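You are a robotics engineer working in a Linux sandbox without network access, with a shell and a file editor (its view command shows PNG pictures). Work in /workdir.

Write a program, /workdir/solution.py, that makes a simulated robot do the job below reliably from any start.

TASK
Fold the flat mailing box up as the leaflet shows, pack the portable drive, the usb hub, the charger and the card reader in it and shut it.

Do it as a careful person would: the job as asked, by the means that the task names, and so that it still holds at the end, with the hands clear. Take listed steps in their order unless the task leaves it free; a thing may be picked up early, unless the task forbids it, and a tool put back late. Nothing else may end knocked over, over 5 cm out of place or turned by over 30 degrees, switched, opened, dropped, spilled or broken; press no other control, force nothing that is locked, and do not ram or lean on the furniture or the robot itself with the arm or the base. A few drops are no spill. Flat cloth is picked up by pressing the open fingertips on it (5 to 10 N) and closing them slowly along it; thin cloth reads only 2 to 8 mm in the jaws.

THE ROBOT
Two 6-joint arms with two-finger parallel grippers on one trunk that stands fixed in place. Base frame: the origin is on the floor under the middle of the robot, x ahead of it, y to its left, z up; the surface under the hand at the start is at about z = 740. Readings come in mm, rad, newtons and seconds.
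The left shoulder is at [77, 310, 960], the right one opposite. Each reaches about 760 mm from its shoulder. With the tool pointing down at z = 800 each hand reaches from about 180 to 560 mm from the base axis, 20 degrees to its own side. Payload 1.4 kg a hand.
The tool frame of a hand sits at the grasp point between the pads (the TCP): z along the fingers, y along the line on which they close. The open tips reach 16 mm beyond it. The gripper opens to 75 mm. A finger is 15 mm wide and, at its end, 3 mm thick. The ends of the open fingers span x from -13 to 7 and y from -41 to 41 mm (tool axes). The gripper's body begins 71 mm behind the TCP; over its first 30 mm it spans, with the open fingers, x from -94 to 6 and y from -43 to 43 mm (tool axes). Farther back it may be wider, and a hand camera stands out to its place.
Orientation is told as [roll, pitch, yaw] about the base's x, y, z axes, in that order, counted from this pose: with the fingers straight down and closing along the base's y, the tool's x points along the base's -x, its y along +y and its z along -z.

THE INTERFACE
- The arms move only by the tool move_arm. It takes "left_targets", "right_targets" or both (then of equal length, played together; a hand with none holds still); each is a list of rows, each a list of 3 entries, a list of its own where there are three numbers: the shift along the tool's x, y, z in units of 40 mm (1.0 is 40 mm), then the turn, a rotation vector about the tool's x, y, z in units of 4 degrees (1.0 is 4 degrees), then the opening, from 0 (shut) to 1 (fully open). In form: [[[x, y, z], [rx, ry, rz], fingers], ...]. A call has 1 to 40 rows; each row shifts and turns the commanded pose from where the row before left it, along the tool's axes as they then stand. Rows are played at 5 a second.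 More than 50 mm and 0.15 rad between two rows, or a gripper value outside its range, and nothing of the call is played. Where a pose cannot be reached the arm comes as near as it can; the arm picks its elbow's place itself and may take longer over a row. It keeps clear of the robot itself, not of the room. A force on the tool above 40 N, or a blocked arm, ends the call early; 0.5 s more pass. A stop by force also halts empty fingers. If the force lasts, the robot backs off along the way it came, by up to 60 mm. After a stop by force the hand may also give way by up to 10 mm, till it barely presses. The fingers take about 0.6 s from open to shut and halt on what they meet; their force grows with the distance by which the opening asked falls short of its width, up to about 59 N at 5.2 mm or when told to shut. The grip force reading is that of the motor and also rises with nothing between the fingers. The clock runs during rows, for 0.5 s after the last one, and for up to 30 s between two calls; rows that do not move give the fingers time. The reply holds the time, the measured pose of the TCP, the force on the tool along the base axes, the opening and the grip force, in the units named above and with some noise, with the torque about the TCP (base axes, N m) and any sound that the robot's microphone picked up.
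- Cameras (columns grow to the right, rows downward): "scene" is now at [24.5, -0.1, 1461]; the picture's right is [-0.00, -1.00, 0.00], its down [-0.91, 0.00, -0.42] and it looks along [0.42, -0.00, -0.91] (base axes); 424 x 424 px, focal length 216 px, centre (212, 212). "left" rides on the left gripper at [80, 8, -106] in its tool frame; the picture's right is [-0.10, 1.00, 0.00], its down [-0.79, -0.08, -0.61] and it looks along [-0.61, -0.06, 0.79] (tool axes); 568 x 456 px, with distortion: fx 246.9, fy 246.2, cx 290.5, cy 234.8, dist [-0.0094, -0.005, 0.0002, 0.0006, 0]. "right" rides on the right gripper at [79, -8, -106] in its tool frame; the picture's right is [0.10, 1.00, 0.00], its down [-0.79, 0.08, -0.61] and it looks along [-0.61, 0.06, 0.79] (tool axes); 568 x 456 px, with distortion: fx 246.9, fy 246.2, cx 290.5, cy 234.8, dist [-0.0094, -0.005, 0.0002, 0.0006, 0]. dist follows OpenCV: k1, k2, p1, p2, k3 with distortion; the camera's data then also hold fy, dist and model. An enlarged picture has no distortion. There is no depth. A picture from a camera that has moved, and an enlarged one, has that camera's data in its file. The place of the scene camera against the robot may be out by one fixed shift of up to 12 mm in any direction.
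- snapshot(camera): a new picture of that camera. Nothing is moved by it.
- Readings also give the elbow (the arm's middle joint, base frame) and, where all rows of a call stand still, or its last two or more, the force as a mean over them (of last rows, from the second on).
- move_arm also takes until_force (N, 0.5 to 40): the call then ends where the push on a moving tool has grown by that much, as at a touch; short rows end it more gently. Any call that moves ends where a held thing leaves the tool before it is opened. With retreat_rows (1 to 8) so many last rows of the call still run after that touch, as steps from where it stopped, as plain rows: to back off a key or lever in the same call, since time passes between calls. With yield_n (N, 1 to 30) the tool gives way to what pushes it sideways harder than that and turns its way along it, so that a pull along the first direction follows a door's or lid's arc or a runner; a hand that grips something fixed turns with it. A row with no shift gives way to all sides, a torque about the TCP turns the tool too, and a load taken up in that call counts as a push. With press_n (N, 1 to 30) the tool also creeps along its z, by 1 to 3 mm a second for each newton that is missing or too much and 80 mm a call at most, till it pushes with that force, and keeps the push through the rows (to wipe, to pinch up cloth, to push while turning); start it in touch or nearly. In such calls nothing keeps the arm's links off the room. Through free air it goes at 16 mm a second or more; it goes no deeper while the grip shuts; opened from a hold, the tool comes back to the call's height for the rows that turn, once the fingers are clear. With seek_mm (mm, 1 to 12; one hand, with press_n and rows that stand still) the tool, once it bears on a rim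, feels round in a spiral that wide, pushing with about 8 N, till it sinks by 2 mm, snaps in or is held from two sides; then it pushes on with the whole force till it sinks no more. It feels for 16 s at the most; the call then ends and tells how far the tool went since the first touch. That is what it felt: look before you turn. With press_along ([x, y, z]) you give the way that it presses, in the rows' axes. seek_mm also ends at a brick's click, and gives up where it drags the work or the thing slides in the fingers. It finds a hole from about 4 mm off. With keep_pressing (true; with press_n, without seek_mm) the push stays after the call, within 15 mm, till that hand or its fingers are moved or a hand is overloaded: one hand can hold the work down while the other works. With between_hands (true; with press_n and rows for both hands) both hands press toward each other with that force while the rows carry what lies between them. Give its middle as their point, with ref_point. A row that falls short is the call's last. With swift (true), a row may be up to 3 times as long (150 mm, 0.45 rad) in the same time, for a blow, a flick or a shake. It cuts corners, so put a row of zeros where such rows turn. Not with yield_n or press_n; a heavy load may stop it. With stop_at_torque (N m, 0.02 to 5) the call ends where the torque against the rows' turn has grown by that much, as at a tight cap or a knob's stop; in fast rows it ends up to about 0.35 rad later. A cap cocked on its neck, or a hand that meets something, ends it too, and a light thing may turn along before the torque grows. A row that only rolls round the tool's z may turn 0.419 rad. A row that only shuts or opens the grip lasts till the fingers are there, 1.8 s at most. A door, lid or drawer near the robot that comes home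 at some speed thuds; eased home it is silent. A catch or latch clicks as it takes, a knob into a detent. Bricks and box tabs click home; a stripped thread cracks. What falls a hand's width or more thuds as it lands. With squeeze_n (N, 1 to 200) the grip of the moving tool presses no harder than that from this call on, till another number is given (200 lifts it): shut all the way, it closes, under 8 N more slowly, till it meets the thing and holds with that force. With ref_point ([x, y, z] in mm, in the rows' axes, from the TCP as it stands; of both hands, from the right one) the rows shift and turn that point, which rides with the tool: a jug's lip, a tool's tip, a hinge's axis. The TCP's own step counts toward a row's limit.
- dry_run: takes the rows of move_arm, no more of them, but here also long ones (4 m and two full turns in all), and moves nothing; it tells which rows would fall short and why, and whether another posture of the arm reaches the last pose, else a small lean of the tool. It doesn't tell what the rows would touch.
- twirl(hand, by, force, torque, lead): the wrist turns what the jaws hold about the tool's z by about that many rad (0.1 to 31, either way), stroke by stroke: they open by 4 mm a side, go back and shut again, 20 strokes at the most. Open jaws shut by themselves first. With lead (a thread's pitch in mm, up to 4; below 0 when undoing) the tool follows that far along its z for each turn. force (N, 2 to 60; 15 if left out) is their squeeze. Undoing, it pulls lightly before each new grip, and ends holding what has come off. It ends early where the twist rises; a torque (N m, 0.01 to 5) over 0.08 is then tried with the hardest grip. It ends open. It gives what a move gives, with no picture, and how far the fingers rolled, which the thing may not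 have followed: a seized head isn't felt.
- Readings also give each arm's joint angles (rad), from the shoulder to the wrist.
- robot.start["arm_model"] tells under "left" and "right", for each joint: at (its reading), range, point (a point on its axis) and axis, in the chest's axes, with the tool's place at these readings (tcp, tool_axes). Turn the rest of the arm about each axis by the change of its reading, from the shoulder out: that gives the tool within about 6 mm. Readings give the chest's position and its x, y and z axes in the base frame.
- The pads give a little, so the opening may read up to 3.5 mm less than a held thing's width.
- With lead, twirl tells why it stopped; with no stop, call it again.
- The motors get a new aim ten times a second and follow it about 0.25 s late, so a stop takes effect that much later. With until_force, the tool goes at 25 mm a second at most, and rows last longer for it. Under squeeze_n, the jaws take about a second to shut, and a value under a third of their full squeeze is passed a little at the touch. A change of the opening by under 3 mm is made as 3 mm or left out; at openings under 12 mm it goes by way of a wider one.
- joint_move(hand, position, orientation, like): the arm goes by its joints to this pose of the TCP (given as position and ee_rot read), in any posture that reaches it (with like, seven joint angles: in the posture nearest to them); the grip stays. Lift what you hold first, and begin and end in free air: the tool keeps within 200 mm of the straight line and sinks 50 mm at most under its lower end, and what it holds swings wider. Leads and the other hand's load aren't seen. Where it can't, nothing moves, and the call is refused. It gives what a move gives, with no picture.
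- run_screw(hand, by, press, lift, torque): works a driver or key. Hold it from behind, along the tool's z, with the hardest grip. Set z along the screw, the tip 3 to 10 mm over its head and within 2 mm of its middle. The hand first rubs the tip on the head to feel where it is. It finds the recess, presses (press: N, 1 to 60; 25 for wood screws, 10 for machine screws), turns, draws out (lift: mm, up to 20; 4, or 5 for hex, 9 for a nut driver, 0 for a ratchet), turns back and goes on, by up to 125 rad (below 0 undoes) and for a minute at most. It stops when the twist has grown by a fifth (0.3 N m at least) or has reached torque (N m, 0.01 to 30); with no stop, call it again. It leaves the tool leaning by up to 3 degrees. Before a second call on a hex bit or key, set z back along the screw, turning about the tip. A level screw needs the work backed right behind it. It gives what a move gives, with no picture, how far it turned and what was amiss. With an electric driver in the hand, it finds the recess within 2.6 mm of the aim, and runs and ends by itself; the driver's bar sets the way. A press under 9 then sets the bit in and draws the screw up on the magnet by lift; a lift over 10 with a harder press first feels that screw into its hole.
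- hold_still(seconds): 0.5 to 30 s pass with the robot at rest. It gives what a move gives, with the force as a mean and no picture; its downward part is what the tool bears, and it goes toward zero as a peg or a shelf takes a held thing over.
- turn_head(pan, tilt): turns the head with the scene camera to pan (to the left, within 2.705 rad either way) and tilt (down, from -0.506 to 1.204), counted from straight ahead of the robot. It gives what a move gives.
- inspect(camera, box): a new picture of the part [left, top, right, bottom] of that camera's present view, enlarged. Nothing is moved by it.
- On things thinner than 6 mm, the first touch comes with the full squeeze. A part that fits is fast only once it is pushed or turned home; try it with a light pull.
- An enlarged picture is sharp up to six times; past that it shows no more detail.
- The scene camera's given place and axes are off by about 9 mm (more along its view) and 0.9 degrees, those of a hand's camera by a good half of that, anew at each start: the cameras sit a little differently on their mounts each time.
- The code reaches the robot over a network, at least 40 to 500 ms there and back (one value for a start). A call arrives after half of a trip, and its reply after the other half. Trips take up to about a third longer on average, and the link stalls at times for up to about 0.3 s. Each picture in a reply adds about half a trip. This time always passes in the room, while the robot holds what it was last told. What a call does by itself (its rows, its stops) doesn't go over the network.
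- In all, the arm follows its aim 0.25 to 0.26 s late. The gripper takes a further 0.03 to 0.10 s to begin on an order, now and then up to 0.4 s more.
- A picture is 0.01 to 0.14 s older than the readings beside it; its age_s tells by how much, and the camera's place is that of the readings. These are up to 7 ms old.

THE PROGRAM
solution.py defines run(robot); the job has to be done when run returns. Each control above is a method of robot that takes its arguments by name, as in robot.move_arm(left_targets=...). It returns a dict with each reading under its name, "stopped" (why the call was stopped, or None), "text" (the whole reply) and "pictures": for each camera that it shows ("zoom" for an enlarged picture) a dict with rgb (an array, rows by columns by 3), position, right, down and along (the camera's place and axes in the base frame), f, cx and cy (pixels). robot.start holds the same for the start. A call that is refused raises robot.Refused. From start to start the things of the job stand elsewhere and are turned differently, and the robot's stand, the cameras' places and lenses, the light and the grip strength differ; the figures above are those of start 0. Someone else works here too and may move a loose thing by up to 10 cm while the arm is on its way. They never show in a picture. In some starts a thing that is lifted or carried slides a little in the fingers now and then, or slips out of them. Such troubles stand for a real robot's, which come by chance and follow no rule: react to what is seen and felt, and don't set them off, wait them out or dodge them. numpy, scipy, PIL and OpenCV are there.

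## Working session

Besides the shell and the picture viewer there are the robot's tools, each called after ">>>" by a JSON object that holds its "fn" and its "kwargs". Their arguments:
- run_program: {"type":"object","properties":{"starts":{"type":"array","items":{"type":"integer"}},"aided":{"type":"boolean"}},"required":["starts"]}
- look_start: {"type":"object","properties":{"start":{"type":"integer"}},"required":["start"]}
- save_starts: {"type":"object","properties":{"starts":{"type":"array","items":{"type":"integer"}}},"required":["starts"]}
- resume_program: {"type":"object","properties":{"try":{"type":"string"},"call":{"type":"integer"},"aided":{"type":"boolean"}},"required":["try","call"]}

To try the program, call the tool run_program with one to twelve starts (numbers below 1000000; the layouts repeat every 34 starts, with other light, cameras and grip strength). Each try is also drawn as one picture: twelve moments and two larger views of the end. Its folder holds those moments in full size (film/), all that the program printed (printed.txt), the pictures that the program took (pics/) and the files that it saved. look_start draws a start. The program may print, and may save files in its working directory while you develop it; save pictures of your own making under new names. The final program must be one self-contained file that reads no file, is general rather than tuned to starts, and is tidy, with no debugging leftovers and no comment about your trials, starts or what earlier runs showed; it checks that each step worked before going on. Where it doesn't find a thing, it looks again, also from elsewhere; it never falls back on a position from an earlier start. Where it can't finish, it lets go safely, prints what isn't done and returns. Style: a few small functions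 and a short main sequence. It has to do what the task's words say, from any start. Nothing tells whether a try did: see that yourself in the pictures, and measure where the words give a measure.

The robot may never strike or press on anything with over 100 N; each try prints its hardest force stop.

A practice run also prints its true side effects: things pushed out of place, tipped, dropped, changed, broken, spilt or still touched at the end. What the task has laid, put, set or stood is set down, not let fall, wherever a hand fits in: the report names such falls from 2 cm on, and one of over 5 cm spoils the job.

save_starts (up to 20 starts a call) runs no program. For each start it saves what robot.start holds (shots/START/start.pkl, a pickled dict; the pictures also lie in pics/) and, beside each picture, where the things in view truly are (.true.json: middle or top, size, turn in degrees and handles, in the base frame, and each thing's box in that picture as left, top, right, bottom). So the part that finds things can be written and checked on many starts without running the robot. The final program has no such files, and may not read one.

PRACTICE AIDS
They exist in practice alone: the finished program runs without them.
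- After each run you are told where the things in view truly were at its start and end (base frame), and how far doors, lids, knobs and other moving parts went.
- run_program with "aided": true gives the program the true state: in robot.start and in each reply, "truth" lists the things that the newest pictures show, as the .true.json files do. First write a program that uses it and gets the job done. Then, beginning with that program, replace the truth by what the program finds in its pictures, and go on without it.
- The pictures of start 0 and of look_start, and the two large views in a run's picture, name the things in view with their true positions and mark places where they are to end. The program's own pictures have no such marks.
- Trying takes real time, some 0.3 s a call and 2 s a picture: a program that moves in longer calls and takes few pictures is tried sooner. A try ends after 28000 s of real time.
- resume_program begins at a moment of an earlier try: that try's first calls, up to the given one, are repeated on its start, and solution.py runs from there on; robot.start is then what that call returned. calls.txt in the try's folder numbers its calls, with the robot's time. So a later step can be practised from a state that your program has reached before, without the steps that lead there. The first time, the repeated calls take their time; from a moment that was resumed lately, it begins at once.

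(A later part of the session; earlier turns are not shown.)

```bash
cd /workdir && cat src/d_rig.py src/f_hold.py src/h_items.py
```

```text
# ------------------------------------------------------------------------------------ the robot

WORLD = vec(0, 0, 0)


class Rig:
    """The robot and the box. Aims are told in the box frame unless another place is given."""

    def __init__(self, robot):
        self.robot, self.reply = robot, robot.start
        self.arms = {side: Arm(side, robot.start) for side in HANDS}
        self.box = Box(WORLD)
        self.scene = View(robot.start['pictures']['scene'])
        self.scene_fix = np.zeros(3), np.eye(3)
        self.clicks = 0

    def joints(self, side):
        return self.arms[side].joints(*self.arms[side].read(self.reply))

    def opening(self, side):
        return self.reply[HANDS[side] + '_opening']

    def aim(self, side):
        return self.arms[side].aim.into(self.box.place)

    def tip(self, side):
        """Where the aimed point of a hand has got to."""
        p, axes = self.arms[side].true_pose(self.joints(side))
        return seen_from(self.box.place, p + axes @ self.arms[side].aim.at)

    def can(self, side, *aims):
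        return all(self.arms[side].can(aim.out_of(self.box.place)) for aim in aims)

    def first_reachable(self, side, aims, rise=60):
        for aim in aims:
            if self.can(side, aim, aim.but(p=aim.p + rise * UP, F=NO_FORCE)):
                return aim
        raise Trouble(f'the {HANDS[side]} hand cannot reach')

    def play(self, poses, **options):
        """Move hands through poses; one that has fewer rows waits at its last."""
        rows = {side: self.arms[side].rows(own) for side, own in poses.items()}
        count = max(map(len, rows.values()))
        for own in rows.values():
            (_, _, fingers), end = own[-1]
            own += [([[0, 0, 0], [0, 0, 0], fingers], end)] * (count - len(own))
        for first in range(0, count, 40):
            targets = {}
            for side, own in rows.items():
                targets[HANDS[side] + '_targets'] = [row for row, _ in own[first:first + 40]]
                self.arms[side].told = own[first:first + 40][-1][1]
            self.reply = self.robot.move_arm(**targets, **options)
            self.clicks += self.reply['text'].count('click')
            halted = [arm for arm in self.arms.values()
                      if self.reply['stopped'] or f'{arm.name} hand out of reach' in self.reply['text']]
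            for arm in halted:
                arm.take_up(self.reply, arm.told[2])
            if halted:
                raise Trouble(self.reply['stopped'] or 'a pose was out of reach')

    def move_both(self, goals, step=30, turn=6, force_step=2.5, slack=25, **options):
        """Take each hand through its goals, all in the same time."""
        ways = {side: interpolate(self.aim(side), own, step, turn, force_step) for side, own in goals.items()}
        count = max(map(len, ways.values()))
        ways = {side: [way[(k * len(way) - 1) // count].out_of(self.box.place) for k in range(1, count + 1)]
                for side, way in ways.items()}
        self.play({side: self.arms[side].commands(way) for side, way in ways.items()}, **options)
        for side in goals:
            if norm(self.aim(side).p - self.tip(side)) > slack:
                raise Trouble(f'the {HANDS[side]} hand is not where it should be')

    def move(self, side, *goals, **options):
        self.move_both({side: goals}, **options)

    def swing_joints(self, goals):
        """Go by the joints, through free air; goals are pairs of joint angles and opening."""
        self.play({side: self.arms[side].swing(*goal) for side, goal in goals.items()})
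        for side, (joints, _) in goals.items():
            self.arms[side].rest_at(joints)

    def swing(self, aims):
        solved = {side: self.arms[side].solve(aim.out_of(self.box.place)) for side, aim in aims.items()}
        if min(room for _, _, room in solved.values()) < 0.02:
            raise Trouble('a hand cannot reach')
        self.swing_joints({side: (solved[side][0], aim.g) for side, aim in aims.items()})
        for side, aim in aims.items():
            self.arms[side].aim = aim.out_of(self.box.place)

    def park(self, *sides):
        """Take the hands out of the scene camera's way."""
        goals = {}
        for side in sides or HANDS:
            arm, home = self.arms[side], vec(250, 390 * side, 985)
            if norm(arm.told[0] - home) > 1:
                goals[side] = arm.joints(home, tool(yaw=20 * side)), arm.told[2]
        if goals:
            self.swing_joints(goals)

    def let_go(self):
        """Ease off, open what grips, draw back along the fingers and make the commands known again."""
        for side, arm in self.arms.items():
            p, axes = arm.read(self.reply)
            width = self.opening(side)
            opening = arm.told[2] if width < 1.5 else 75 if width < 20 else min(75, width + 12)
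            back = p - 50 * axes[:, 2]
            way = [(p, axes, opening)] * 4 + [(back, axes, opening), (back + 70 * UP, axes, opening)]
            if p[2] < TABLE + 200:
                with suppress(Trouble):
                    self.play({side: way}, squeeze_n=200)
            with suppress(self.robot.Refused):
                self.reply = self.robot.joint_move(
                    hand=arm.name, position=self.reply[arm.name + '_position'],
                    orientation=self.reply[arm.name + '_ee_rot'], like=self.reply[arm.name + '_joint angles'])
            arm.take_up(self.reply, opening)
        with suppress(Trouble):
            self.park()

    def scene_view(self, points=None):
        """A picture of the scene camera, enlarged to the points if any are given."""
        self.park()
        if points is None:
            view = self.scene = View(self.robot.snapshot(camera='scene')['pictures']['scene'])
        else:
            pixels, size = self.scene.project(points), len(self.scene.light)
            half = min(np.ptp(pixels, axis=0).max() / 2 + 12, size / 2)
            middle = np.clip((pixels.min(0) + pixels.max(0)) / 2, half, size - half)
            part = [int(x) for x in (*(middle - half), *(middle + half))]
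            view = View(self.robot.inspect(camera='scene', box=part)['pictures']['zoom'])
        view.camera = view.camera[0] + self.scene_fix[0], self.scene_fix[1] @ view.camera[1]
        return view

    def hand_view(self, side):
        self.reply = self.robot.hold_still(seconds=0.5)
        view = View(self.robot.snapshot(camera=HANDS[side])['pictures'][HANDS[side]])
        view.camera = self.arms[side].true_camera(self.joints(side))
        return view

    def look(self, *unknown):
        """Find the box again, and the angles of the creases named."""
        for wide in (False, True, False, False):
            before = Box(self.box.place, self.box.folds)
            view = self.scene_view(table_corners() if wide else np.concatenate(self.box.solids()))
            if self.box.fit(view, unknown, wide) < 0.45:
                self.box.place = before.place
                self.box.folds |= before.folds
            elif norm(self.box.place - before.place) < 25:
                return view
        raise GiveUp('finding the box')


def table_corners():
    return np.array(list(itertools.product((200, 700), (-410, 410), [TABLE])))


def attempt(rig, what, act, unknown=()):
    """Try a step, let go if it goes wrong, and look at the box afterwards."""
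    try:
        act()
    except Trouble as trouble:
        print(f'{what}: {trouble}')
        rig.let_go()
    rig.look(*unknown)


# ------------------------------------------------------------------------------------ holding the box

SIDE_WALL = 101.6
RIM = 46.3


def leaning(side, lean, pitch, turn=0):
    """Axes of a hand that leans out to its own side, for a box that is turned by -turn."""
    return rot(UP, turn) @ tool(side * lean, pitch)


def reach_over(rig, side, point, force, lean, pitch, turn=0):
    """Bring the shut fingers over a point, tilted otherwise if need be; give the aim that presses on it."""
    tilts = [leaning(side, *tilt, turn) for more in range(0, 21, 2)
             for tilt in ((lean + more, pitch - more), (lean, pitch + more))]
    corners = [TIP + np.clip(-10 * axes[2], -1, 1) * [7, 2.5, 0] for axes in tilts]
    aim = rig.first_reachable(side, [Aim(point, axes, 0, -force * UP, at) for axes, at in zip(tilts, corners)])
    rig.swing({side: aim.but(p=(*aim.p[:2], 64), F=NO_FORCE)})
    return aim


def hold_down(rig, side, *how):
    aim = reach_over(rig, side, *how)
    rig.move(side, aim.but(p=aim.p + 9 * UP, F=NO_FORCE))
    rig.move(side, aim.but(F=NO_FORCE), aim, step=10, force_step=4)


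def lift_off(rig, side):
    rig.move(side, dict(F=NO_FORCE), vec(*rig.aim(side).p[:2], 80), force_step=5)


def come_down(rig, side, aim, height=50):
    rig.swing({side: aim.shifted(height * UP)})
    rig.move(side, aim, slack=10)


def touch_table(rig, side, aim, slide):
    """Set the shut fingers on the table and draw them a little along it; tell the height felt."""
    come_down(rig, side, aim.shifted(10 * UP), 60)
    rig.move(side, aim.p + 6 * UP, aim.p, dict(F=-4 * UP), aim.p + slide, step=2.5, force_step=1.4)
    return rig.tip(side)[2]


def wall_axes(side, angle):
    """The way up a side wall, and the way square to it into the box."""
    c, s = cos_sin(angle)
    return vec(0, side * c, s), vec(0, -side * s, c)


def side_grip(side, u=0, angle=84, height=22, pitch=-8):
    point = vec(u, side * SIDE_WALL, CARD / 2) + height * wall_axes(side, angle)[0]
    return Aim(point, leaning(side, 90 - angle, pitch), 38)


FRONT_GRIP = Aim((-68, -15, 28), tool(-24, yaw=90), 34)


def grip_wall(rig, side, aim, force=0):
    come_down(rig, side, aim)
    rig.move(side, dict(g=0))
    if not 1 < rig.opening(side) < 12:
        raise Trouble('the fingers missed the wall')
    rig.move(side, dict(F=-force * UP))


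def release_wall(rig, side):
    rig.move(side, dict(F=NO_FORCE), *[dict(g=30)] * 3, rig.aim(side).p + 55 * UP)


def way_between(places):
    """Places of the box in small steps."""
    counts = [int(max(norm((b - a)[:2]) / 12, abs(b - a)[2] / 4.5)) + 2 for a, b in zip(places, places[1:])]
    return np.concatenate([np.linspace(a, b, n)[1:] for a, b, n in zip(places, places[1:], counts)])


def slide_box(rig, *goals):
    """Take the box by a wall that stands and slide it over the table."""
    way = way_between([rig.box.place, *map(np.array, goals)])
    grips = [(RIGHT, FRONT_GRIP)] if is_rolled(rig.box) else []
    grips += [(side, side_grip(side, u)) for u in (0, -30, 30) for side in HANDS if side_is_up(rig.box, side)]
    for side, grip in grips:
        if rig.can(side, grip, grip.shifted(50 * UP)) and all(rig.arms[side].can(grip.out_of(x)) for x in way):
            grip_wall(rig, side, grip)
            rig.play({side: rig.arms[side].commands([grip.but(g=0).out_of(place) for place in way])})
            rig.box.place = way[-1]
            release_wall(rig, side)
            return
    raise Trouble('no hand can slide the box')


# ------------------------------------------------------------------------------------ packing

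HOVER, OVER_DEVICES, OVER_WALL = 90, 27, 53
TRAY = dict.fromkeys(['front', 'top', 'inner', *itertools.product(('side', 'front ear', 'back ear'), HANDS)], 90)


def find_device(rig, device, view):
    """Look for a device in the scene camera's picture, then with each hand's camera."""
    place, score = device.find(view)
    if score > 0.3:
        close = rig.scene_view(placed(place, [(*corner, 0) for corner in rectangle(130, 130)]))
        close.table_colour = view.table_colour
        place, close_score = device.find(close, place)
        score = max(score, close_score)
    for side, x in itertools.product(HANDS, (280, 400)):
        if score < 0.5:
            rig.swing({side: Aim((x, 160 * side, TABLE + 140), tool(), 75).into(rig.box.place)})
            place, score = device.find(rig.hand_view(side))
            rig.park()
    if score < 0.5:
        raise GiveUp(f'finding the {device.name}')
    return place


def widened(mask, margin):
    return cv2.dilate(np.uint8(mask), np.ones((2 * margin // CELL + 1,) * 2, np.uint8)) > 0


def hand_points(aim):
    balls = hand_balls(aim.g)
    return aim.p + (balls[:, :3] - aim.at) @ aim.R.T, balls[:, 3]


class Table:
    """Where the devices are, where the table is bare, and where other things stand on it."""

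    def __init__(self, rig):
        view = rig.scene_view(table_corners())
        self.places = {device: find_device(rig, device, view) for device in DEVICES}
        shown = {device: from_above(view, view.cover([device.solid(place)], view.light.shape), 0, 0)
                 for device, place in self.places.items()}
        self.hidden = {device: widened(mask, 8) for device, mask in shown.items()}
        hue, blue, light = (cv2.blur(from_above(view, view.tones[..., k], 0, 9), (3, 3)) for k in range(3))
        self.bare = (abs(hue) < 0.05) & (abs(blue) < 0.055) & (light > -0.4)
        strange = ((blue > 0.13) | (blue < -0.45) | (hue > 0.4)) & (light < 2)
        self.clutter = np.float32(strange & ~widened(sum(shown.values()), 12))

    def lies_in(self, device, area):
        return np.any(area & device.mask(self.places[device]))

    def brushes(self, aim):
        """How much of a hand comes down among the other things."""
        points, radii = hand_points(aim)
        depth = np.clip(1 - (points[:, 2] - radii - TABLE) / 92, 0, 1)
        return sample(self.clutter, (points - GRID[0, 0])[:, 1::-1] / CELL, 0) @ depth

    def spots(self, rig, device, area):
        """Handy bare places outside an area where a device has room however it is turned, the nearest first."""
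        free = np.uint8((self.bare | self.hidden[device]) & ~widened(area, 4))
        room = CELL * cv2.distanceTransform(free, cv2.DIST_L2, 5) - np.hypot(device.length, device.width) / 2
        front = min(rig.box.place[0] - 100, *(place[0] for place in self.places.values()))
        handy = np.min([np.linalg.norm((GRID - arm.base)[..., :2], axis=-1) for arm in rig.arms.values()], 0) < 470
        points, place = GRID[::3, ::3][((room > 4) & handy & (GRID[..., 0] > front))[::3, ::3]], self.places[device]
        points = sorted(points, key=lambda point: norm((point - place)[:2]))
        return [vec(x, y, place[2] + turn) for x, y, _ in points[:150:3] for turn in (0, -40, 40, -80, 80)]


def is_inside(box, device, place):
    return np.all(abs(seen_from(box.place, device.solid(place))[:, :2]) < (72, 105))


def slots(box, device, place):
    """Places in the box for a device that now lies at a place, its own slot first."""
    turn = (box.place[2] + device.slot[2] - place[2] + 90) % 180 - 90
    shifts = sorted(itertools.product(range(-24, 25, 4), repeat=2), key=norm)
    return [vec(*placed(box.place, (*np.add(device.slot[:2], shift), 0))[:2], place[2] + option)
            for shift in shifts for option in (turn, turn - np.copysign(180, turn))]


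def carry_legs(box, device, start, goal):
    """Legs of (x, y, yaw, height) for a device: low all the way, but for where it crosses the box's wall."""
    stops = [(*start, 0), (*start, OVER_DEVICES), (*goal, OVER_DEVICES), (*goal, 0)]
    if is_inside(box, device, goal):
        gate = (*placed(box.place, np.copysign(170, seen_from(box.place, start)[1]) * V)[:2], goal[2])
        stops[2:] = (*gate, OVER_DEVICES), (*gate, OVER_WALL), (*goal, OVER_WALL), (*goal, CARD)
    stops = np.array(stops)
    counts = [int(max(norm((b - a)[:2]) / 22, abs(b - a)[2] / 5.9, abs(b - a)[3] / 12)) + 2
              for a, b in zip(stops, stops[1:])]
    return [np.linspace(a, b, count) for a, b, count in zip(stops, stops[1:], counts)]


def holding(grip, place, height=0):
    return grip.shifted(height * UP).out_of(place)


class Move:
    """Plans and makes one move of a device, with the hand and the device clear of the box and the others."""

    def __init__(self, rig, table, device, tries=0, box=None):
        self.rig, self.table, self.device, self.tries, self.box = rig, table, device, tries, box or rig.box
        self.start, walls = table.places[device], self.box.points()
        others = [other.points(place) for other, place in table.places.items() if other != device]
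        self.obstacles = cKDTree(np.concatenate([walls[walls[:, 2] > TABLE + 6], *others]))

    def hand_fits(self, side, aim):
        points, radii = hand_points(aim)
        return (self.rig.arms[side].can(aim, 0.08) and min(points[:, 2] - radii) > TABLE
                and min(self.obstacles.query(points)[0] - radii) > 0)

    def can_come_down(self, side, grip, place):
        return all(self.hand_fits(side, holding(grip, place, height)) for height in (0, 30, 60, HOVER))

    def device_fits(self, stop):
        return self.obstacles.query(self.device.points(stop) + stop[3] * UP)[0].min() > 4.5

    def grips(self):
        """Hands and aims in the device's frame for taking it, the most upright and the least hemmed in first."""
        def cost(side, grip):
            return (np.arccos(-grip.R[2, 2]) * 6 + abs(grip.p[0]) / 6 + self.table.brushes(grip.out_of(self.start))
                    + norm((self.start - self.rig.arms[side].base)[:2]) / 50)

        options = [(side, Aim((along, 0, 4 + abs(pitch) / 8), tool(0, pitch, turn), min(self.device.width + 22, 75),
                              at=(-3, 0, 16)))
                   for side in HANDS for turn in (0, 180) for pitch in range(-30, 31, 10) for along in (0, -12, 12)]
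        return sorted((option for option in options if self.can_come_down(*option, self.start)),
                      key=lambda option: cost(*option))[:14]

    def plan(self, goals):
        """A hand, a grip and the first of the goals that the device can be carried to, or None."""
        grips = self.grips()
        for goal in goals if grips else ():
            stops = np.concatenate(carry_legs(self.box, self.device, self.start, goal)[1:])[::-1]
            for side, grip in grips if all(map(self.device_fits, stops[:-2])) else ():
                held = grip.but(g=self.device.width + 5)
                if (self.table.brushes(holding(held, goal)) < 1 and self.hand_fits(side, holding(held, goal, HOVER))
                        and all(self.hand_fits(side, holding(held, stop, stop[3])) for stop in stops)):
                    return side, grip, goal
        return None

    def hover(self, side, grip):
        self.rig.park(-side)
        self.rig.swing({side: holding(grip.but(g=75), self.start, HOVER).into(self.box.place)})

    def look_closely(self, side, grip):
        """Check with the hand's camera that the device is still at its place, and tell that place more exactly.

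        After two tries the scene camera's word is taken for it.
        """
        self.hover(side, grip)
        seen, score = self.device.find(self.rig.hand_view(side), self.start)
        if score > 0.4 and norm((seen - self.start)[:2]) < 15 and abs(seen[2] - self.start[2]) < 25:
            return seen
        if self.tries < 2:
            raise Trouble('it is not where it was')
        return self.start

    def carry(self, side, grip, goal):
        """Take the device to a goal and set it down; if something is in the way, it goes back to where it lay."""
        def aims(stops, opening=0):
            return [holding(grip.but(g=opening), stop, stop[3]).into(self.box.place) for stop in stops]

        rig, start, way_back = self.rig, self.start, []
        self.hover(side, grip)
        rig.move(side, *aims([(*start, 30)], grip.g))
        rig.move(side, *aims([(*start, 0)], grip.g), step=10, slack=8)
        rig.move(side, dict(g=0))
        if abs(rig.opening(side) - self.device.width) > 6:
            raise Trouble('the fingers missed it')
        for leg in carry_legs(self.box, self.device, start, goal):
            rig.move(side, *aims(leg[1:]), slack=99)
            way_back = [*leg[::-1], *way_back]
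            if norm(rig.aim(side).p - rig.tip(side)) > 9:
                rig.move(side, *aims(way_back))
                break
        rig.move(side, dict(F=-2 * UP))
        rig.move(side, *[dict(g=rig.opening(side) + 7)] * 3, dict(F=NO_FORCE))
        rig.move(side, rig.aim(side).p + HOVER * UP, step=18)

    def draw(self, area):
        """Press on the device and slide it over bare table, out of an area and to where it is easier to take."""
        rig, device, start = self.rig, self.device, self.start
        side = LEFT if start[1] > self.box.place[1] else RIGHT
        free, handy = self.table.bare | self.table.hidden[device], vec(380, 240 * side, start[2])
        shifts = [rot(UP, angle) @ U * length for angle in range(0, 360, 15) for length in (30, 60, 90, 120)]
        goals = [start + shift for shift in shifts if np.sum(device.mask(start, start + shift) & ~free) < 8]
        goal = min(goals, key=lambda place: norm(place - handy) + 3 * np.sum(device.mask(place) & area), default=start)
        away = np.degrees(np.arctan2(*(start - rig.arms[side].base)[1::-1])) - start[2]
        for pitch, turn in itertools.product((0, -15, 15, -30, 30, -40, -46), (0, 45, -45)):
            press = Aim((0, 0, device.height), tool(0, pitch, away + turn), at=(np.clip(-pitch, -7, 7), 0, 16))
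            if self.can_come_down(side, press, start) and self.can_come_down(side, press, goal):
                self.look_closely(side, press)
                first, last = (holding(press, place).into(self.box.place) for place in (start, goal))
                pull = 3 * (last.p - first.p) / max(norm(last.p - first.p), 1)
                rig.move(side, *[first.shifted(height * UP) for height in (60, 40, 20, 10)])
                rig.move(side, first, dict(F=-5 * UP), step=5)
                rig.move(side, dict(F=pull - 5 * UP), last.p, step=10, slack=50)
                rig.move(side, dict(F=-3 * UP), dict(F=NO_FORCE), last.p + HOVER * UP)
                return
        raise Trouble('no hand reaches it')

    def make(self, goals, area=False):
        """Carry the device to one of the goals; where that cannot be done, or keeps failing, draw it nearer."""
        def act():
            plan = self.tries % 4 < 3 and self.plan(goals)
            if plan:
                self.start = self.look_closely(*plan[:2])
                plan = self.plan(goals)
            return self.carry(*plan) if plan else self.draw(area)

        attempt(self.rig, f'moving the {self.device.name}', act)


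def work_area(rig, first, work):
    """Mask of the table that the box and the fingers need, from where the box is now to its work place."""
    box = rig.box
    parts = [(place, mirrored(BLANK)) for place in (box.place, *way_between([box.place, work]))]
    parts += [(work, rectangle(50, 70) + middle) for middle in ((183, -135), (-135, -125), (10, -147 * first))]
    if not side_is_up(box, first):
        parts += [(box.place, rectangle(50, 70) + (10, 147 * first))]
    return widened(sum(grid_mask(placed(place, [(u, v, 0) for u, v in outline])) for place, outline in parts), 4)


def choose_work(rig):
    """The side wall to begin with, and a work place in good reach that has few devices in its way."""
    table = Table(rig)
    first = min(HANDS, key=lambda side: norm(placed(rig.box.place, 147 * side * V) - rig.arms[side].base))

    def cost(work):
        area = work_area(rig, first, work)
        blocked = sum(table.lies_in(device, area) for device in DEVICES)
        cluttered = np.sum(table.clutter * area * (GRID[..., 0] > 230)) / 50
        return blocked + cluttered + norm((work - rig.box.place)[:2]) / 200

    in_reach = [vec(x, y, 0) for x in (351, 371, 391) for y in range(-100, 26, 25) if x - y <= 451]
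    return first, min(in_reach, key=cost)


def clear_way(rig, first, work):
    """Move aside the devices that lie in the way, and fetch those that could not be packed from where they lie."""
    tray, tries = Box(work, TRAY | dict(back=38)), dict.fromkeys(DEVICES, 0)

    def is_amiss(device):
        goals = slots(tray, device, table.places[device])[:2]
        return table.lies_in(device, area) or not Move(rig, table, device, box=tray).plan(goals)

    while True:
        table, area = Table(rig), work_area(rig, first, work)
        amiss = [device for device in DEVICES if tries[device] < 4 and is_amiss(device)]
        if not amiss:
            return
        device = min(amiss, key=tries.get)
        Move(rig, table, device, tries[device]).make(table.spots(rig, device, area), widened(area, 8))
        tries[device] += 1


def pack(rig):
    """Put the devices in the box, till a picture shows them all inside."""
    tries = dict.fromkeys(DEVICES, 0)
    while True:
        table = Table(rig)
        left = [device for device in DEVICES if not is_inside(rig.box, device, table.places[device])]
        if not left:
            return
        device = min(left, key=lambda device: tries[device] // 3)
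        if tries[device] == 9:
            raise GiveUp('packing the ' + ' and the '.join(device.name for device in left))
        Move(rig, table, device, tries[device]).make(slots(rig.box, device, table.places[device]))
        tries[device] += 1
```

```bash
cd /workdir && cat src/c_see.py src/g_tray.py; cat harness.py; cat tmp/full_plan.py
```

```text
# ------------------------------------------------------------------------------------ pictures

CARD_HUE = 0.105


class View:
    """A picture, its camera, and its colours as log(red/green), log(blue/green), log(light)."""

    def __init__(self, picture):
        self.picture = picture
        left, _, right = np.linalg.svd(vec(picture['right'], picture['down'], picture['along']).T)
        self.camera = vec(*picture['position']), left @ right
        rgb = cv2.GaussianBlur(picture['rgb'].astype(np.float32), (0, 0), 0.8) + 1
        self.light = rgb.mean(2)
        self.colour = np.log(np.dstack([rgb[..., 0] / rgb[..., 1], rgb[..., 2] / rgb[..., 1], self.light]))

    def pose_in(self, p, axes):
        return axes.T @ (self.camera[0] - p), axes.T @ self.camera[1]

    def project(self, points, camera=None):
        at, axes = camera or self.camera
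        local, picture = (points - at) @ axes, self.picture
        x, y = (local[..., k] / np.maximum(local[..., 2], 1) for k in (0, 1))
        if 'dist' in picture:
            k1, k2, p1, p2, k3 = picture['dist']
            r2 = np.minimum(x * x + y * y, 4)
            bulge = 1 + k1 * r2 + k2 * r2 ** 2 + k3 * r2 ** 3
            x, y = (x * bulge + 2 * p1 * x * y + p2 * (r2 + 2 * x * x),
                    y * bulge + p1 * (r2 + 2 * y * y) + 2 * p2 * x * y)
        return np.stack([picture['cx'] + picture['f'] * x - 0.5,
                         picture['cy'] + picture.get('fy', picture['f']) * y - 0.5], -1)

    @cached_property
    def table_colour(self):
        grid = np.stack(np.meshgrid(np.arange(270, 640, 6), np.arange(-280, 280, 6), [TABLE]), -1)
        pixels = self.project(grid.reshape(-1, 3))
        colours = np.stack([sample(self.colour[..., k], pixels) for k in range(3)], -1)
        colours = colours[colours[:, 2] > np.nanpercentile(colours[:, 2], 95) - 0.8]
        colours = colours[colours[:, 1] < np.percentile(colours[:, 1], 40) + 0.13]
        near = abs(colours[:, 0] - np.percentile(colours[:, 0], 20)) < 0.03
        return np.median(colours[near], 0).astype(np.float32)

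    @cached_property
    def tones(self):
        return self.colour - self.table_colour

    def cover(self, solids, shape, scale=1):
        """Mask of the pixels that convex solids (given by their corners) cover."""
        mask = np.zeros(shape, np.uint8)
        pixels = np.int32(np.round(((self.project(np.concatenate(solids)) + 0.5) * scale - 0.5) * 16))
        for corners in np.split(pixels, np.cumsum([len(solid) for solid in solids])[:-1]):
            cv2.fillConvexPoly(mask, cv2.convexHull(corners), 1, cv2.LINE_8, 4)
        return mask


def sample(image, pixels, outside=np.nan):
    return map_coordinates(image, [pixels[..., 1], pixels[..., 0]], order=1, cval=outside)


def masked_sum(image, mask):
    return cv2.mean(image, mask)[0] * cv2.countNonZero(mask)


def match(likeness, mask, ring=7):
    """How well a mask fits a map of likeness (1 for, -1 against), near its rim: 1 at best."""
    disc = np.ones((2 * ring + 1,) * 2, np.uint8)
    inner, outer = mask - cv2.erode(mask, disc), cv2.dilate(mask, disc) - mask
    return (cv2.mean(likeness, inner)[0] - cv2.mean(likeness, outer)[0]) / 2


CELL = 4
GRID = np.stack(np.meshgrid(np.arange(0, 950, CELL), np.arange(-550, 550, CELL), [TABLE], indexing='ij'), -1)[:, :, 0]


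def from_above(view, image, height=0, outside=-1):
    """An image of a view, laid out on the grid of the table."""
    return np.float32(sample(image, view.project(GRID + height * UP), outside))


def grid_mask(outline, origin=GRID[0, 0], shape=GRID.shape[:2]):
    corners = np.round((outline[:, :2] - origin[:2])[:, ::-1] / CELL * 16)
    return cv2.fillPoly(np.zeros(shape, np.uint8), [np.int32(corners)], 1, shift=4)


def stamp(outline, yaw):
    """Mask of a turned outline, with its origin in the middle."""
    half = int(np.linalg.norm(outline, axis=1).max() / CELL) + 7
    return grid_mask(outline @ rot(UP, yaw)[:2, :2].T, -CELL * vec(half, half), (2 * half + 1,) * 2)


def search_table(likeness, outline, yaws):
    """The place on the grid where an outline fits a map of likeness best, and how well it fits."""
    found, disc = [], np.ones((9, 9), np.uint8)
    for yaw in yaws:
        mask = stamp(outline, yaw)
        inner, outer = mask - cv2.erode(mask, disc), cv2.dilate(mask, disc) - mask
        pattern = np.float32((mask / mask.sum() + inner / inner.sum()) / 4 - outer / outer.sum() / 2)
        scores = cv2.filter2D(likeness, -1, pattern, borderType=cv2.BORDER_REPLICATE)
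        best = np.unravel_index(scores.argmax(), scores.shape)
        found.append((scores[best], *GRID[best][:2], yaw))
    return vec(*max(found)[1:]), max(found)[0]


def card_map(view):
    """1 where a picture shows card, -1 where it shows table, 0 where it shows something else."""
    hue, blue, light = np.moveaxis(view.tones, -1, 0)
    plain = (light > -1.1) & (hue < 0.36) & (hue > -0.2) & ((blue < 0.1) | (light > -0.4) & (hue < 0.04))
    return np.float32(np.clip((hue / CARD_HUE - 0.5) * 3, -1, 1) * plain)


def dark_lines(view):
    """0 to 1: how much a pixel looks like the dark cut edge of corrugated card."""
    light = view.colour[..., 2]
    ridge = cv2.morphologyEx(light, cv2.MORPH_BLACKHAT, np.ones((7, 7), np.uint8))
    return np.clip(cv2.GaussianBlur(ridge, (0, 0), 1.0) / 0.3, 0, 1)


# ------------------------------------------------------------------------------------ the box

def mirrored(half):
    return half + [(u, -v) for u, v in reversed(half)]


def make_panels():
    """Name: (parent, a point of the crease, the way it points when flat, outline)."""
    panels = {
        'base': (None, (0, 0), U, mirrored([(71.6, 101.6), (-71.6, 101.6)])),
        'front': ('base', (-71.6, 0), -U, mirrored([(-71.6, 102), (-116.6, 102)])),
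        'top': ('front', (-116.6, 0), -U, mirrored([(-116.6, 98.5), (-123.3, 98.5)])),
        'inner': ('top', (-123.3, 0), -U, mirrored([(-123.3, 98.5), (-165.5, 96)])),
        'back': ('base', (71.6, 0), U, mirrored([(71.6, 101.5), (117, 101.5)])),
        'lid': ('back', (117, 0), U, mirrored([(117, 98), (251, 98)])),
        'tuck': ('lid', (251, 0), U, mirrored([(251, 92), (289, 82)]))}
    sided = {
        'side': ('base', (0, 101.6), V, [(-68.2, 101.6), (-68.2, 146.7), (68.2, 146.7), (68.2, 101.6)]),
        'front ear': ('side', (-68.2, 0), -U,
                      [(-68.2, 103.5), (-127.5, 103.5), (-127.5, 134), (-108, 145), (-68.2, 145)]),
        'back ear': ('side', (68.2, 0), U, [(68.2, 104), (122, 105), (122, 135), (104, 145), (68.2, 145)]),
        'wing': ('lid', (0, 97), V, [(123, 97), (124, 102), (129.5, 109.5), (139, 118), (152, 127),
                                     (165, 134.5), (231, 134.5), (245, 97)])}
    for side, (name, (parent, point, out, outline)) in itertools.product(HANDS, sided.items()):
        panels[name, side] = ((parent, side) if parent == 'side' else parent, (point[0], side * point[1]),
                              out * [1, side, 1], [(u, side * v) for u, v in outline])
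    return {name: (parent, vec(*point, CARD / 2), np.cross(out, UP),
                   np.array([(u, v, CARD / 2) for u, v in outline]))
            for name, (parent, point, out, outline) in panels.items()}


PANELS = make_panels()
FOLD_LIMITS = dict(front=92, top=95, inner=110, back=92, lid=95, tuck=105)
# The left half of the flat blank's outline.
BLANK = [(289, 0), (289, 82), (251, 91.5), (251, 98), (245, 98), (231, 134.5), (165, 134.5), (152, 127),
         (139, 118), (129.5, 109.5), (124, 102), (123, 98), (122, 105), (122, 135), (104, 145), (69, 145),
         (69, 146.7), (-69, 146.7), (-69, 145), (-108, 145), (-127.5, 134), (-127.5, 103.5), (-118, 102.5),
         (-118, 98.5), (-165, 96), (-165, 0)]
# Corners of the cut edges that show as dark lines on a panel that stands.
CUT_EDGES = {'side': (1, 2), 'front ear': (2, 3, 4), 'back ear': (2, 3, 4), 'wing': (2, 3, 4, 5, 6, 7)}


def blank_outline(place):
    """Points along the flat blank's upper edge, and the outward normals there."""
    points, normals = [], []
    for start, end in zip(np.array(BLANK[:-1]), np.array(BLANK[1:])):
        length = norm(end - start)
        if length >= 9:
            along = (end - start) / length
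            for s, side in itertools.product(np.linspace(2.5, length - 2.5, int(length / 4)), HANDS):
                u, v = start + along * s
                points.append((u, side * v, CARD))
                normals.append((along[1], -side * along[0], 0))
    return placed(place, points), np.array(normals) @ frame(place)[1].T


def along_line(corners, spacing):
    return np.concatenate([np.linspace(a, b, int(norm(b - a) / spacing) + 2)[:-1]
                           for a, b in zip(corners[:-1], corners[1:])])


class Box:
    """Where the box stands and how far each of its creases is folded."""

    def __init__(self, place, folds=None):
        self.place = vec(*place)
        self.folds = dict.fromkeys(PANELS, 0.0) | (folds or {})

    def poses(self):
        """For each panel, the turn and shift that take it from the flat blank to the base frame."""
        poses = {None: frame(self.place)[::-1]}
        for name, (parent, point, axis, _) in PANELS.items():
            turned, shift = poses[parent]
            folded = turned @ rot(axis, self.folds[name])
            poses[name] = folded, shift + (turned - folded) @ point
        return poses

    def solids(self, poses=None):
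        poses, half = poses or self.poses(), UP * CARD / 2
        return [np.r_[outline + half, outline - half] @ poses[name][0].T + poses[name][1]
                for name, (_, _, _, outline) in PANELS.items()]

    def points(self):
        """Points all over the panels."""
        sheets = [along_line(np.r_[solid, solid[:1]][:len(solid) // 2 + 1] * k + (1 - k) * solid.mean(0), 7)
                  for solid in self.solids() for k in np.linspace(0.1, 1, 7)]
        return np.concatenate(sheets)

    def cut_edges(self, view, poses, names):
        """Pixels along those cut edges of the side walls and the panels named that face the camera."""
        pixels = [np.zeros((0, 2))]
        for name, edge in EDGE_POINTS.items():
            turned, shift = poses[name]
            points = edge @ turned.T + shift
            sight = view.camera[0] - points[0]
            if (name in names or name[0] == 'side') and abs(turned[:, 1] @ sight) > 0.6 * norm(sight):
                pixels.append(view.project(points))
        return np.concatenate(pixels)

    def fit(self, view, unknown=(), moved=False):
        """Fit the place, and the folds named unknown, to a picture; tell how well it fits."""
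        cards, lines = cv2.resize(card_map(view), None, fx=2, fy=2), dark_lines(view)
        names = list(unknown)

        def score(numbers):
            if any(angle > FOLD_LIMITS.get(name, 130) for name, angle in zip(names, numbers[3:])):
                return -np.inf
            box = Box(numbers[:3], self.folds | dict(zip(names, numbers[3:])))
            poses = box.poses()
            outline = masked_sum(cards, view.cover(box.solids(poses), cards.shape, 2))
            return outline + 25 * sample(lines, box.cut_edges(view, poses, names), 0).sum()

        numbers = np.r_[self.place, [self.folds[name] for name in names]]
        numbers[:3] = climb(lambda place: score(np.r_[place, numbers[3:]]), numbers[:3],
                            vec(8, 8, 3) * (4 if moved else 1), 4 if moved else 2)[0]
        for k in range(3, len(numbers)):
            tries = [np.r_[numbers[:k], angle, numbers[k + 1:]] for angle in np.arange(-48 * ('ear' in names[k - 3][0]), 121, 4)]
            numbers = max([numbers] + tries, key=score)
        numbers = climb(score, numbers, [2, 2, 0.8] + [4] * len(names), 3)[0]
        self.place = numbers[:3]
        self.folds.update(zip(names, numbers[3:]))
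        return match(cards, view.cover(self.solids(), cards.shape, 2), 12)


EDGE_POINTS = {(name, side): along_line(PANELS[name, side][3][list(corners)], 3)
               for name, corners in CUT_EDGES.items() for side in HANDS}


# ------------------------------------------------------------------------------------ the devices

def rectangle(length, width):
    return np.array(mirrored([(length / 2, width / 2), (-length / 2, width / 2)]))


@dataclass(frozen=True)
class Device:
    """A thing to pack: its size, its colour against the table's, and its place in the box."""
    name: str
    length: float
    width: float
    height: float
    tone: tuple
    slot: tuple

    def outline(self):
        return rectangle(self.length, self.width)

    def solid(self, place):
        return placed(place, [(*corner, z) for z in (0, self.height) for corner in self.outline()])

    def mask(self, *places):
        """The cells of the table's grid that it covers at a place, or on the straight way between two."""
        corners = np.concatenate([self.solid(place)[:4, :2] for place in places])
        return grid_mask(cv2.convexHull(np.float32(corners))[:, 0]) > 0

    def points(self, place):
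        across = [np.linspace(-size / 2, size / 2, int(size / 6) + 2) for size in (self.length, self.width)]
        return placed(place, np.stack(np.meshgrid(*across, (2, 9, self.height)), -1).reshape(-1, 3))

    def likeness(self, view):
        """1 where a picture has the device's colour and -1 where it has not."""
        tones, tone = view.tones[..., :len(self.tone)], vec(*self.tone)
        share = tones @ tone / (tone @ tone)
        astray = np.linalg.norm(tones - share[..., None] * tone, axis=-1) / norm(tone)
        likeness = np.clip(6 * (share - 0.45), -1, 1) - np.clip(10 * (astray / np.maximum(share, 1) - 0.18), 0, 2)
        return np.float32(np.maximum(likeness, -1))

    def find(self, view, near=None):
        """Its place in a picture, searched for all over unless it is known nearly, and how well it fits."""
        likeness, start = self.likeness(view), near
        if near is None:
            start = search_table(from_above(view, likeness, self.height), self.outline(), range(0, 180, 15))[0]
        likeness = cv2.resize(likeness, None, fx=2, fy=2)

        def mask(place):
            return view.cover([self.solid(place)], likeness.shape, 2)

        place = climb(lambda place: masked_sum(likeness, mask(place)), start, (4, 4, 6), 3)[0]
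        pixels = view.project(self.solid(place))
        is_whole = np.all((pixels > 5) & (pixels < np.subtract(view.light.shape[::-1], 5)))
        return place, match(likeness, mask(place), 10) * (is_whole or near is not None)


DEVICES = (Device('portable drive', 84, 54, 17, (-0.08, 0.21, -0.92), (6, 54, 0)),
           Device('usb hub', 86, 32, 18, (0.83, 0.14), (6, -1, 0)),
           Device('charger', 52, 40, 20, (-0.84, 0.2), (33, -55, 90)),
           Device('card reader', 66, 40, 16, (0.49, -0.53), (-22, -58, 90)))


# ------------------------------------------------------------------------------------ steps 2 to 6
# Card springs back by about half of what it is folded, so every crease is folded well past its goal.
< truncated lines 309-386 >
...34 * c, side * SIDE_WALL, CARD / 2) + 24 * up + inward * (gap / 2 - outside - 1.3),
                   leaning(side, 5, -8), 0 if shut else gap, at=(6.5, 0, 16))

    come_down(rig, side, jaws(55, 12), 40)
    rig.move(side, jaws(70, 10), jaws(90, 8), jaws(110, 5), jaws(130, 2), jaws(145, 0), jaws(160, 0),
             *[jaws(175, 0, True)] * 4, step=8)
    rig.move(side, jaws(160, 2), jaws(145, 3), *[jaws(angle, 4) for angle in (130, 110, 90, 75)], step=10)
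    rig.move(side, rig.aim(side).p + 45 * UP)


def ear_is_in(box, name, side):
    return box.folds[name, side] > 70


def fold_ears(rig, side):
    """One hand holds the box by its wall; the other folds the ears of the opposite wall in."""
    folds = rig.box.folds
    grip_wall(rig, -side, side_grip(-side, 10), 3)
    if not ear_is_in(rig.box, 'back ear', side):
        if folds['back ear', side] < 60:
            turn_ear(rig, side, 1, max(folds['back ear', side] - 5, -22))
        pinch_back_ear(rig, side)
        folds['back ear', side] = 90
    if not ear_is_in(rig.box, 'front ear', side):
        if folds['front ear', side] < 28:
            folds['front ear', side] = turn_ear(rig, side, -1, max(folds['front ear', side] - 5, -22))
        folds['front ear', side] = turn_ear(rig, side, -1, folds['front ear', side], flipped=True)
    release_wall(rig, -side)


def on_flap(end, first, second, radius, v=0, hinge=48):
    """A point of the front (-1) or back (1) panels, bent at the base and at a second crease; the normal there."""
    (c1, s1), (c2, s2), beyond = cos_sin(first), cos_sin(first + second), radius - hinge
    return vec(end * (71.6 + hinge * c1 + beyond * c2), v, CARD / 2 + hinge * s1 + beyond * s2), vec(-end * s2, 0, c2)


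def raise_front(rig):
    """Hold the box by a side wall and stand it up on its front panels, so that the table folds them."""
    grip, crease = side_grip(LEFT, 0, 84, 19, 17), vec(-71.6, 0, CARD / 2)

    def tipped(angle, slope, share, force):
        """The base and the front panels at these angles to the table, a share of the way out from the robot."""
        turned, ahead = rot(V, -angle), share * (460 - rig.box.place[0]) - 94
        point = crease + ahead * U + 94 * rot(V, -slope) @ U + turned @ (grip.p - crease)
        return Aim(point + 4 * (force < 0) * UP, turned @ grip.R, 0, -force * UP)

    grip_wall(rig, LEFT, grip)
    rig.move(LEFT, *[tipped(45 * k, 45 * k, k * k, -0.4) for k in np.linspace(0.1, 1, 10)])
    rig.move(LEFT, *[tipped(45 + 43 * k, 45 - 45 * k, 1, min(12 * k, 2 + 3 * k)) for k in np.linspace(0, 1, 12)])
    rig.move(LEFT, tipped(70, 0, 1, 3), tipped(55, 0, 1, 1), *[tipped(40 * k, 0, k, -0.4) for k in np.linspace(1, 0, 6)],
             grip.but(g=0))
    release_wall(rig, LEFT)
    rig.box.folds['front'] = 42


def is_rolled(box):
    return box.folds['front'] > 72 and box.folds['top'] + box.folds['inner'] > 150


def on_inner_wall(front, bend, opening, force=NO_FORCE):
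    point, normal = on_flap(-1, front, bend, 87, -70)
    return Aim(point - 2.8 * normal, tool(yaw=90), opening, force, (0, -opening / 2 - 1.5, 16))


def lead_inner_wall(rig, most):
    """Lead the inner wall round the top of the front wall, unless that takes over so many N."""
    top, force, goal = vec(-69, -70, RIM), 4, None
    for _ in range(20):
        u, _, z = rig.tip(RIGHT) - top
        angle = (np.degrees(np.arctan2(u, z)) + 90) % 360 - 90
        rig.box.folds |= dict(front=52, top=min(angle / 2, 40), inner=max(angle - 85, 0))
        if goal:
            force = np.clip(force + (goal - angle - 3) * 0.2, 4, 12)
        if angle > 142 or (angle < 100 and force > most):
            break
        goal = angle + 12
        c, s = cos_sin(goal)
        c2, s2 = cos_sin(max(angle + 6 + np.interp(angle, [60, 110], [8, 0]), 45))
        radius = np.interp(goal, [90, 130, 175], [37, 36, 34])
        rig.move(RIGHT, dict(p=top + radius * vec(s, 0, c), F=force * vec(c2, 0, -s2)), step=4)
    return angle > 142


def roll_inner_wall(rig):
    """With open jaws astride the front wall, roll the inner wall into the box.

    Where the ears get pushed in and prop it up, the hand eases off so that they spring back.
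    """
    folds = rig.box.folds
    front, bend = min(folds['front'], 62), folds['top'] + folds['inner']
    opening, off = (50, 12 * UP) if bend > 70 else (0, -16 * U)
    come_down(rig, RIGHT, on_inner_wall(front, bend, opening).shifted(off), 40)
    rig.move(RIGHT, on_inner_wall(front + 10, bend, opening, (1, 0, -opening / 25)), step=6)
    for most in (7, 9, 11, 12, 12, 12):
        rig.move(RIGHT, on_inner_wall(76, bend + 5, max(opening, 30), (2, 0, -bend / 30)),
                 on_inner_wall(86, bend + 12, 50, (2.5, 0, -0.5 - min(bend / 16, 4))), step=6)
        if lead_inner_wall(rig, most):
            return
        bend = folds['top'] + folds['inner']
        rig.move(RIGHT, on_inner_wall(84, bend + 15, 50, (1.5, 0, -2)), on_inner_wall(62, bend, 30), step=8)
    raise Trouble('the inner wall does not come down')


def squeeze_double_wall(rig):
    rig.move(RIGHT, dict(p=(-46, -70, 7), F=(-2.5, 0, -5)), dict(p=(-46, -70, 6), F=(-5, 0, 0)), step=3)
    for opening in (40, 32):
        rig.move(RIGHT, dict(p=(-46, -70, 6), g=opening, at=(0, -opening / 2 - 1.5, 16)), step=3)
    for _ in range(3):
        middle = -73 + min(rig.opening(RIGHT), 24) / 2
        rig.move(RIGHT, dict(p=(middle, -70, 7), g=0, at=TIP, F=NO_FORCE), step=3, squeeze_n=200)
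    rig.box.folds |= dict(top=52, inner=62)


def roll_front(rig):
    """One hand rolls the inner wall over and squeezes it upright; the other presses till its tabs click."""
    rig.clicks = 0
    hold_down(rig, LEFT, (42, 12, CARD), 24, 27, 0)
    roll_inner_wall(rig)
    squeeze_double_wall(rig)
    rig.move(LEFT, dict(F=NO_FORCE), (30, 58, 12), (22, 115, 80), force_step=5)
    hold_down(rig, LEFT, (-67, 77, RIM + 4), 28, 28, 5)
    for tries, squeeze in enumerate((20, 12, 8) + (200, 20, 12, 8, 4) * 2):
        if tries < 3 or rig.clicks < 2:
            rig.move(RIGHT, dict(F=-5 * UP), dict(F=-15 * UP), squeeze_n=squeeze)
    rig.move_both({RIGHT: [dict(F=NO_FORCE)], LEFT: [dict(F=NO_FORCE), (-67, 90, 90)]}, force_step=5)
    rig.park(LEFT)
    rig.move(RIGHT, *[dict(g=19)] * 3, squeeze_n=200)
    rig.move(RIGHT, *[dict(g=45 if rig.clicks else 75)] * 3, rig.aim(RIGHT).p + 70 * UP)
    if rig.clicks:
        walls = ['front', 'top', 'inner', *itertools.product(('side', 'front ear'), HANDS)]
        rig.box.folds |= dict.fromkeys(walls, 90)


def raise_back(rig):
    """One hand tips the tray, so that a finger of the other gets under the lid and lifts the back wall."""
    beside = rig.first_reachable(RIGHT, (Aim((176.6, -150, 8), leaning(RIGHT, 45, -pitch))
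                                         for pitch in range(5, 30, 4)))

    def under(angle, force, behind):
        point, normal = on_flap(1, angle, min(angle / 3, 6), 105, -110, 45)
        return beside.but(p=point - behind * normal, F=force * normal)

    grip_wall(rig, LEFT, side_grip(LEFT, -30, 90))
    grip = rig.aim(LEFT)
    rig.move(LEFT, dict(p=grip.p + 34 * UP, F=0.6 * UP))
    come_down(rig, RIGHT, beside, 60)
    rig.move(RIGHT, beside.shifted(38 * V), step=10)
    rig.move_both({LEFT: [grip, dict(F=-8 * UP)], RIGHT: [under(8, 1.5, 0)]}, step=6)
    rig.move(RIGHT, *[under(angle, 2.4, np.interp(angle, [0, 45, 90], [18, 16, 8]))
                      for angle in range(17, 99, 9)], step=10)
    rig.move(RIGHT, under(80, 1.5, 16), under(60, 0.5, 16), under(45, 0, 16), under(32, 0, 16),
             under(32, 0, 16).shifted(-48 * V), step=15)
    release_wall(rig, LEFT)
    rig.box.folds |= dict(back=38, lid=2)


"""development only: wraps sol.py with printing and saved states"""
import sys,pickle,copy,time,glob,traceback,inspect
sys.path.insert(0,'/workdir')
import numpy as np, sol, coll
from sol import *
np.set_printoptions(precision=1,suppress=True,linewidth=200)
N={'front wall':'front','wall top':'top','inner wall':'inner','back wall':'back','lid':'lid','lid flap':'tuck'}
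for s,n in HANDS.items(): N.update({f'{n} side':('side',s),f'{n} front ear':('front ear',s),f'{n} back ear':('back ear',s),f'{n} lid wing':('wing',s)})
SHORT={v:''.join(w[0] for w in k.split()).upper() for k,v in N.items()}
FROM=['']; DRY=[]; STATES={}; LOOKS=[]; VERBOSE=[1]; OUT=[]; LAST={}
def truth_of(r):
    T={t['name'].replace('flat mailing box ',''):t for t in r.get('truth',[])}
    folds={N[n]:t['now'] for n,t in T.items() if n in N and 'now' in t}; t=T.get('flat mailing box')
    return folds,(None if t is None else vec(t['centre'][0],t['centre'][1],(t['yaw']+270)%360-180)),T
def changes(r):
    folds,place,T=truth_of(r); out=[f'{SHORT[k]}={v:.0f}' for k,v in folds.items() if abs(LAST.get(k,0)-v)>1.5]
    LAST.update({k:v for k,v in folds.items() if abs(LAST.get(k,0)-v)>1.5})
    if place is not None and (norm(place-LAST.get('place',0))>1.5 or T['flat mailing box']['tilt']):
        LAST['place']=place; out.append(f"@{place[0]:.0f},{place[1]:.0f},{place[2]:.0f}"+(f" tilt{T['flat mailing box']['tilt']}" if T['flat mailing box']['tilt'] else ''))
    for n in ('portable drive','usb hub','charger','card reader'):
        if n in T:
            p=vec(*T[n]['centre'],T[n]['yaw'])
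            if norm(p-LAST.get(n,0))>2.5: LAST[n]=p; out.append(f"{n.split()[-1][:3]}:{p[0]:.0f},{p[1]:.0f},{p[2]-740:.0f},y{p[3]:.0f}"+(f",t{T[n]['tilt']}" if T[n]['tilt'] else ''))
    return ' '.join(out)
def caller():
    fr=[f for f in inspect.stack(0) if f.filename.endswith(('sol.py','solution.py')) and f.function not in('play','move','move_both','swing','swing_joints','<lambda>','<dictcomp>','<listcomp>','commands')]
    return f'{fr[0].function}:{fr[0].lineno}' if fr else '?'
class Spy:
    def __init__(s,robot): s.robot=robot; s.n=0; s.last=robot.start; s.Refused=robot.Refused; s.start=robot.start
    def __getattr__(s,name):
        def call(**k):
            r=getattr(s.robot,name)(**k); s.n+=1; s.last=s.last|r; return r
        return call
_play=Rig.play
def way_gap(rig,poses):
    P={h:[e for _,e in rig.arms[h].rows(poses[h])] if h in poses else [rig.arms[h].told] for h in HANDS}
    if min(norm(a[0]-b[0]) for a in P[LEFT] for b in P[RIGHT])>330: return 99
    return min(coll.gap(*[rig.arms[h].joints(*P[h][min(i,len(P[h])-1)][:2]) for h in HANDS]) for i in range(max(map(len,P.values()))))
def play(rig,poses,**k):
    wg=way_gap(rig,poses) if DRY else 99
    try: _play(rig,poses,**k)
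    except Trouble as e: print('   TROUBLE in play:',e); raise
    finally:
        r=rig.reply; who=caller(); gap=min(wg,coll.gap(rig.joints(LEFT),rig.joints(RIGHT)))
        extra=[l for l in r['text'].split('\n') if not l.startswith(('left_','right_','t:','chest','head','stops so far')) and 'joints allow' not in l]
        free=who.startswith(('park','calibrate')) or inspect.stack(0)[1].function=='swing_joints'
        ch=changes(r)
        if VERBOSE[0] and not free or extra or gap<30 or ch and VERBOSE[0]:
            s=f'{rig.robot.n} {who}'
            for h in ([] if free else poses):
                F=frame(rig.box.place)[1].T@r[HANDS[h]+'_wrist_force']
                s+=f" {HANDS[h][0]}{np.round(rig.tip(h)).astype(int)} lag{np.round(rig.aim(h).p-rig.tip(h)).astype(int)} F{np.round(F).astype(int)}"+(f' o{rig.opening(h):.1f}' if rig.opening(h)>0.5 else '')
            print(' '.join(s.split()).replace('[ ','['),ch,f'GAP{gap:.0f}' if gap<35 else '',*extra)
Rig.play=play
_commands=Arm.commands
def commands(arm,way):
    if DRY:
        bad=[a for a in way if not arm.can(a,0.0)]
        if bad: print('PLATE',caller(),arm.name,len(bad),bad[0].p)
    return _commands(arm,way)
Arm.commands=commands
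def keep(rig):
    STATES[round(rig.robot.last['t'],1)]=copy.deepcopy({k:v for k,v in rig.__dict__.items() if k not in('robot','reply','scene')}|{'cam':rig.scene.camera,'pic':{k:v for k,v in rig.scene.picture.items()}})
_fit=Box.fit
def fit(box,view,unknown=(),moved=False):
    prior=copy.deepcopy(box); t=time.time(); q=_fit(box,view,unknown,moved); r=RIG[0].robot.last
    folds,place,T=truth_of(r); LOOKS.append(dict(pic=view.picture,camera=view.camera,prior=prior,unknown=unknown,moved=moved,folds=folds,place=place,T=T))
    print(f"{RIG[0].robot.n} t{r['t']:.0f} LOOK q{q:.2f} {box.place} true-{'' if place is None else place-box.place}",' '.join(f"{SHORT[k]}={box.folds[k]:.0f}({folds.get(k,np.nan):.0f})" for k in unknown),f'{time.time()-t:.1f}s')
    return q
Box.fit=fit
_look=Rig.look
def look(rig,*a,**k):
    v=_look(rig,*a,**k); keep(rig); return v
Rig.look=look
RIG=[None]
def begin(robot):
    rig=RIG[0]=Rig.__new__(Rig); spy=Spy(robot); t=round(robot.start['t'],1)
    if t<1: rig.__init__(spy); return rig
    for f in sorted(glob.glob(f'/workdir/runs/{FROM[0]}*/rigs.pkl'))[::-1]:
        S=pickle.load(open(f,'rb'))
        for k,st in sorted(S.items(),key=lambda x:abs(x[0]-t)):
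            if abs(k-t)<2.5 and all(norm(st['arms'][h].told[0]-vec(*robot.start[HANDS[h]+'_position']))<25 for h in HANDS):
                print('state from',f,k); rig.__dict__.update(st); rig.robot=spy; rig.reply=robot.start; rig.scene=View(st['pic']); rig.scene.camera=st['cam']; return rig
    raise RuntimeError('no state')
def drive(robot,plan):
    import io,contextlib
    buf=io.StringIO()
    with contextlib.redirect_stdout(buf): drive_(robot,plan)
    open('trace.txt','w').write(buf.getvalue())
    print('\n'.join(l[:200] for l in buf.getvalue().split('\n') if l and (not l[0].isdigit() or 'heard' in l or 'leant' in l)))
def drive_(robot,plan):
    rig=begin(robot); t0=time.time()
    try: plan(rig)
    except Exception as e: print('ENDED',repr(e),[(f.name,f.lineno) for f in traceback.extract_tb(e.__traceback__)][1:])
    finally:
        print(f"end t={rig.robot.last['t']:.0f} calls={rig.robot.n} real={time.time()-t0:.0f} cpu={time.process_time():.0f}")
        pickle.dump(STATES,open('rigs.pkl','wb')); pickle.dump(LOOKS,open('looks.pkl','wb')); pickle.dump(FINDS,open('finds.pkl','wb'))
_find=Device.find; FINDS=[]
def find(d,view,near=None):
    p,q=_find(d,view,near); rig=RIG[0]; folds,place,T=truth_of(rig.robot.last); e=''
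    if place is not None: LAST['off']=place-rig.box.place
    if d.name in T and 'off' in LAST:
        t=T[d.name]; e=p+LAST['off']-vec(*t['centre'][:2],t['yaw']+90); e[2]=(e[2]+90)%180-90; e=np.round(e).astype(int)
    if near is not None: FINDS.append((d.name,view.picture,view.camera,near,p,q))
    if near is not None or q<0.62: print(f"{rig.robot.n} {'HOVER' if near is not None else 'WEAK'} {d.name} q{q:.2f} {p} d{'' if near is None else p-near} err{e}")
    return p,q
Device.find=find
import sys; sys.path.insert(0,'/workdir')
from harness import *
def plan(rig):
    calibrate(rig)
    first,work=choose_work(rig); print('work',first,work)
    fold_tray(rig,first,work)
    pack(rig)
    shut_box(rig)
    print('ALL DONE')
def run(robot): drive(robot,plan)
```

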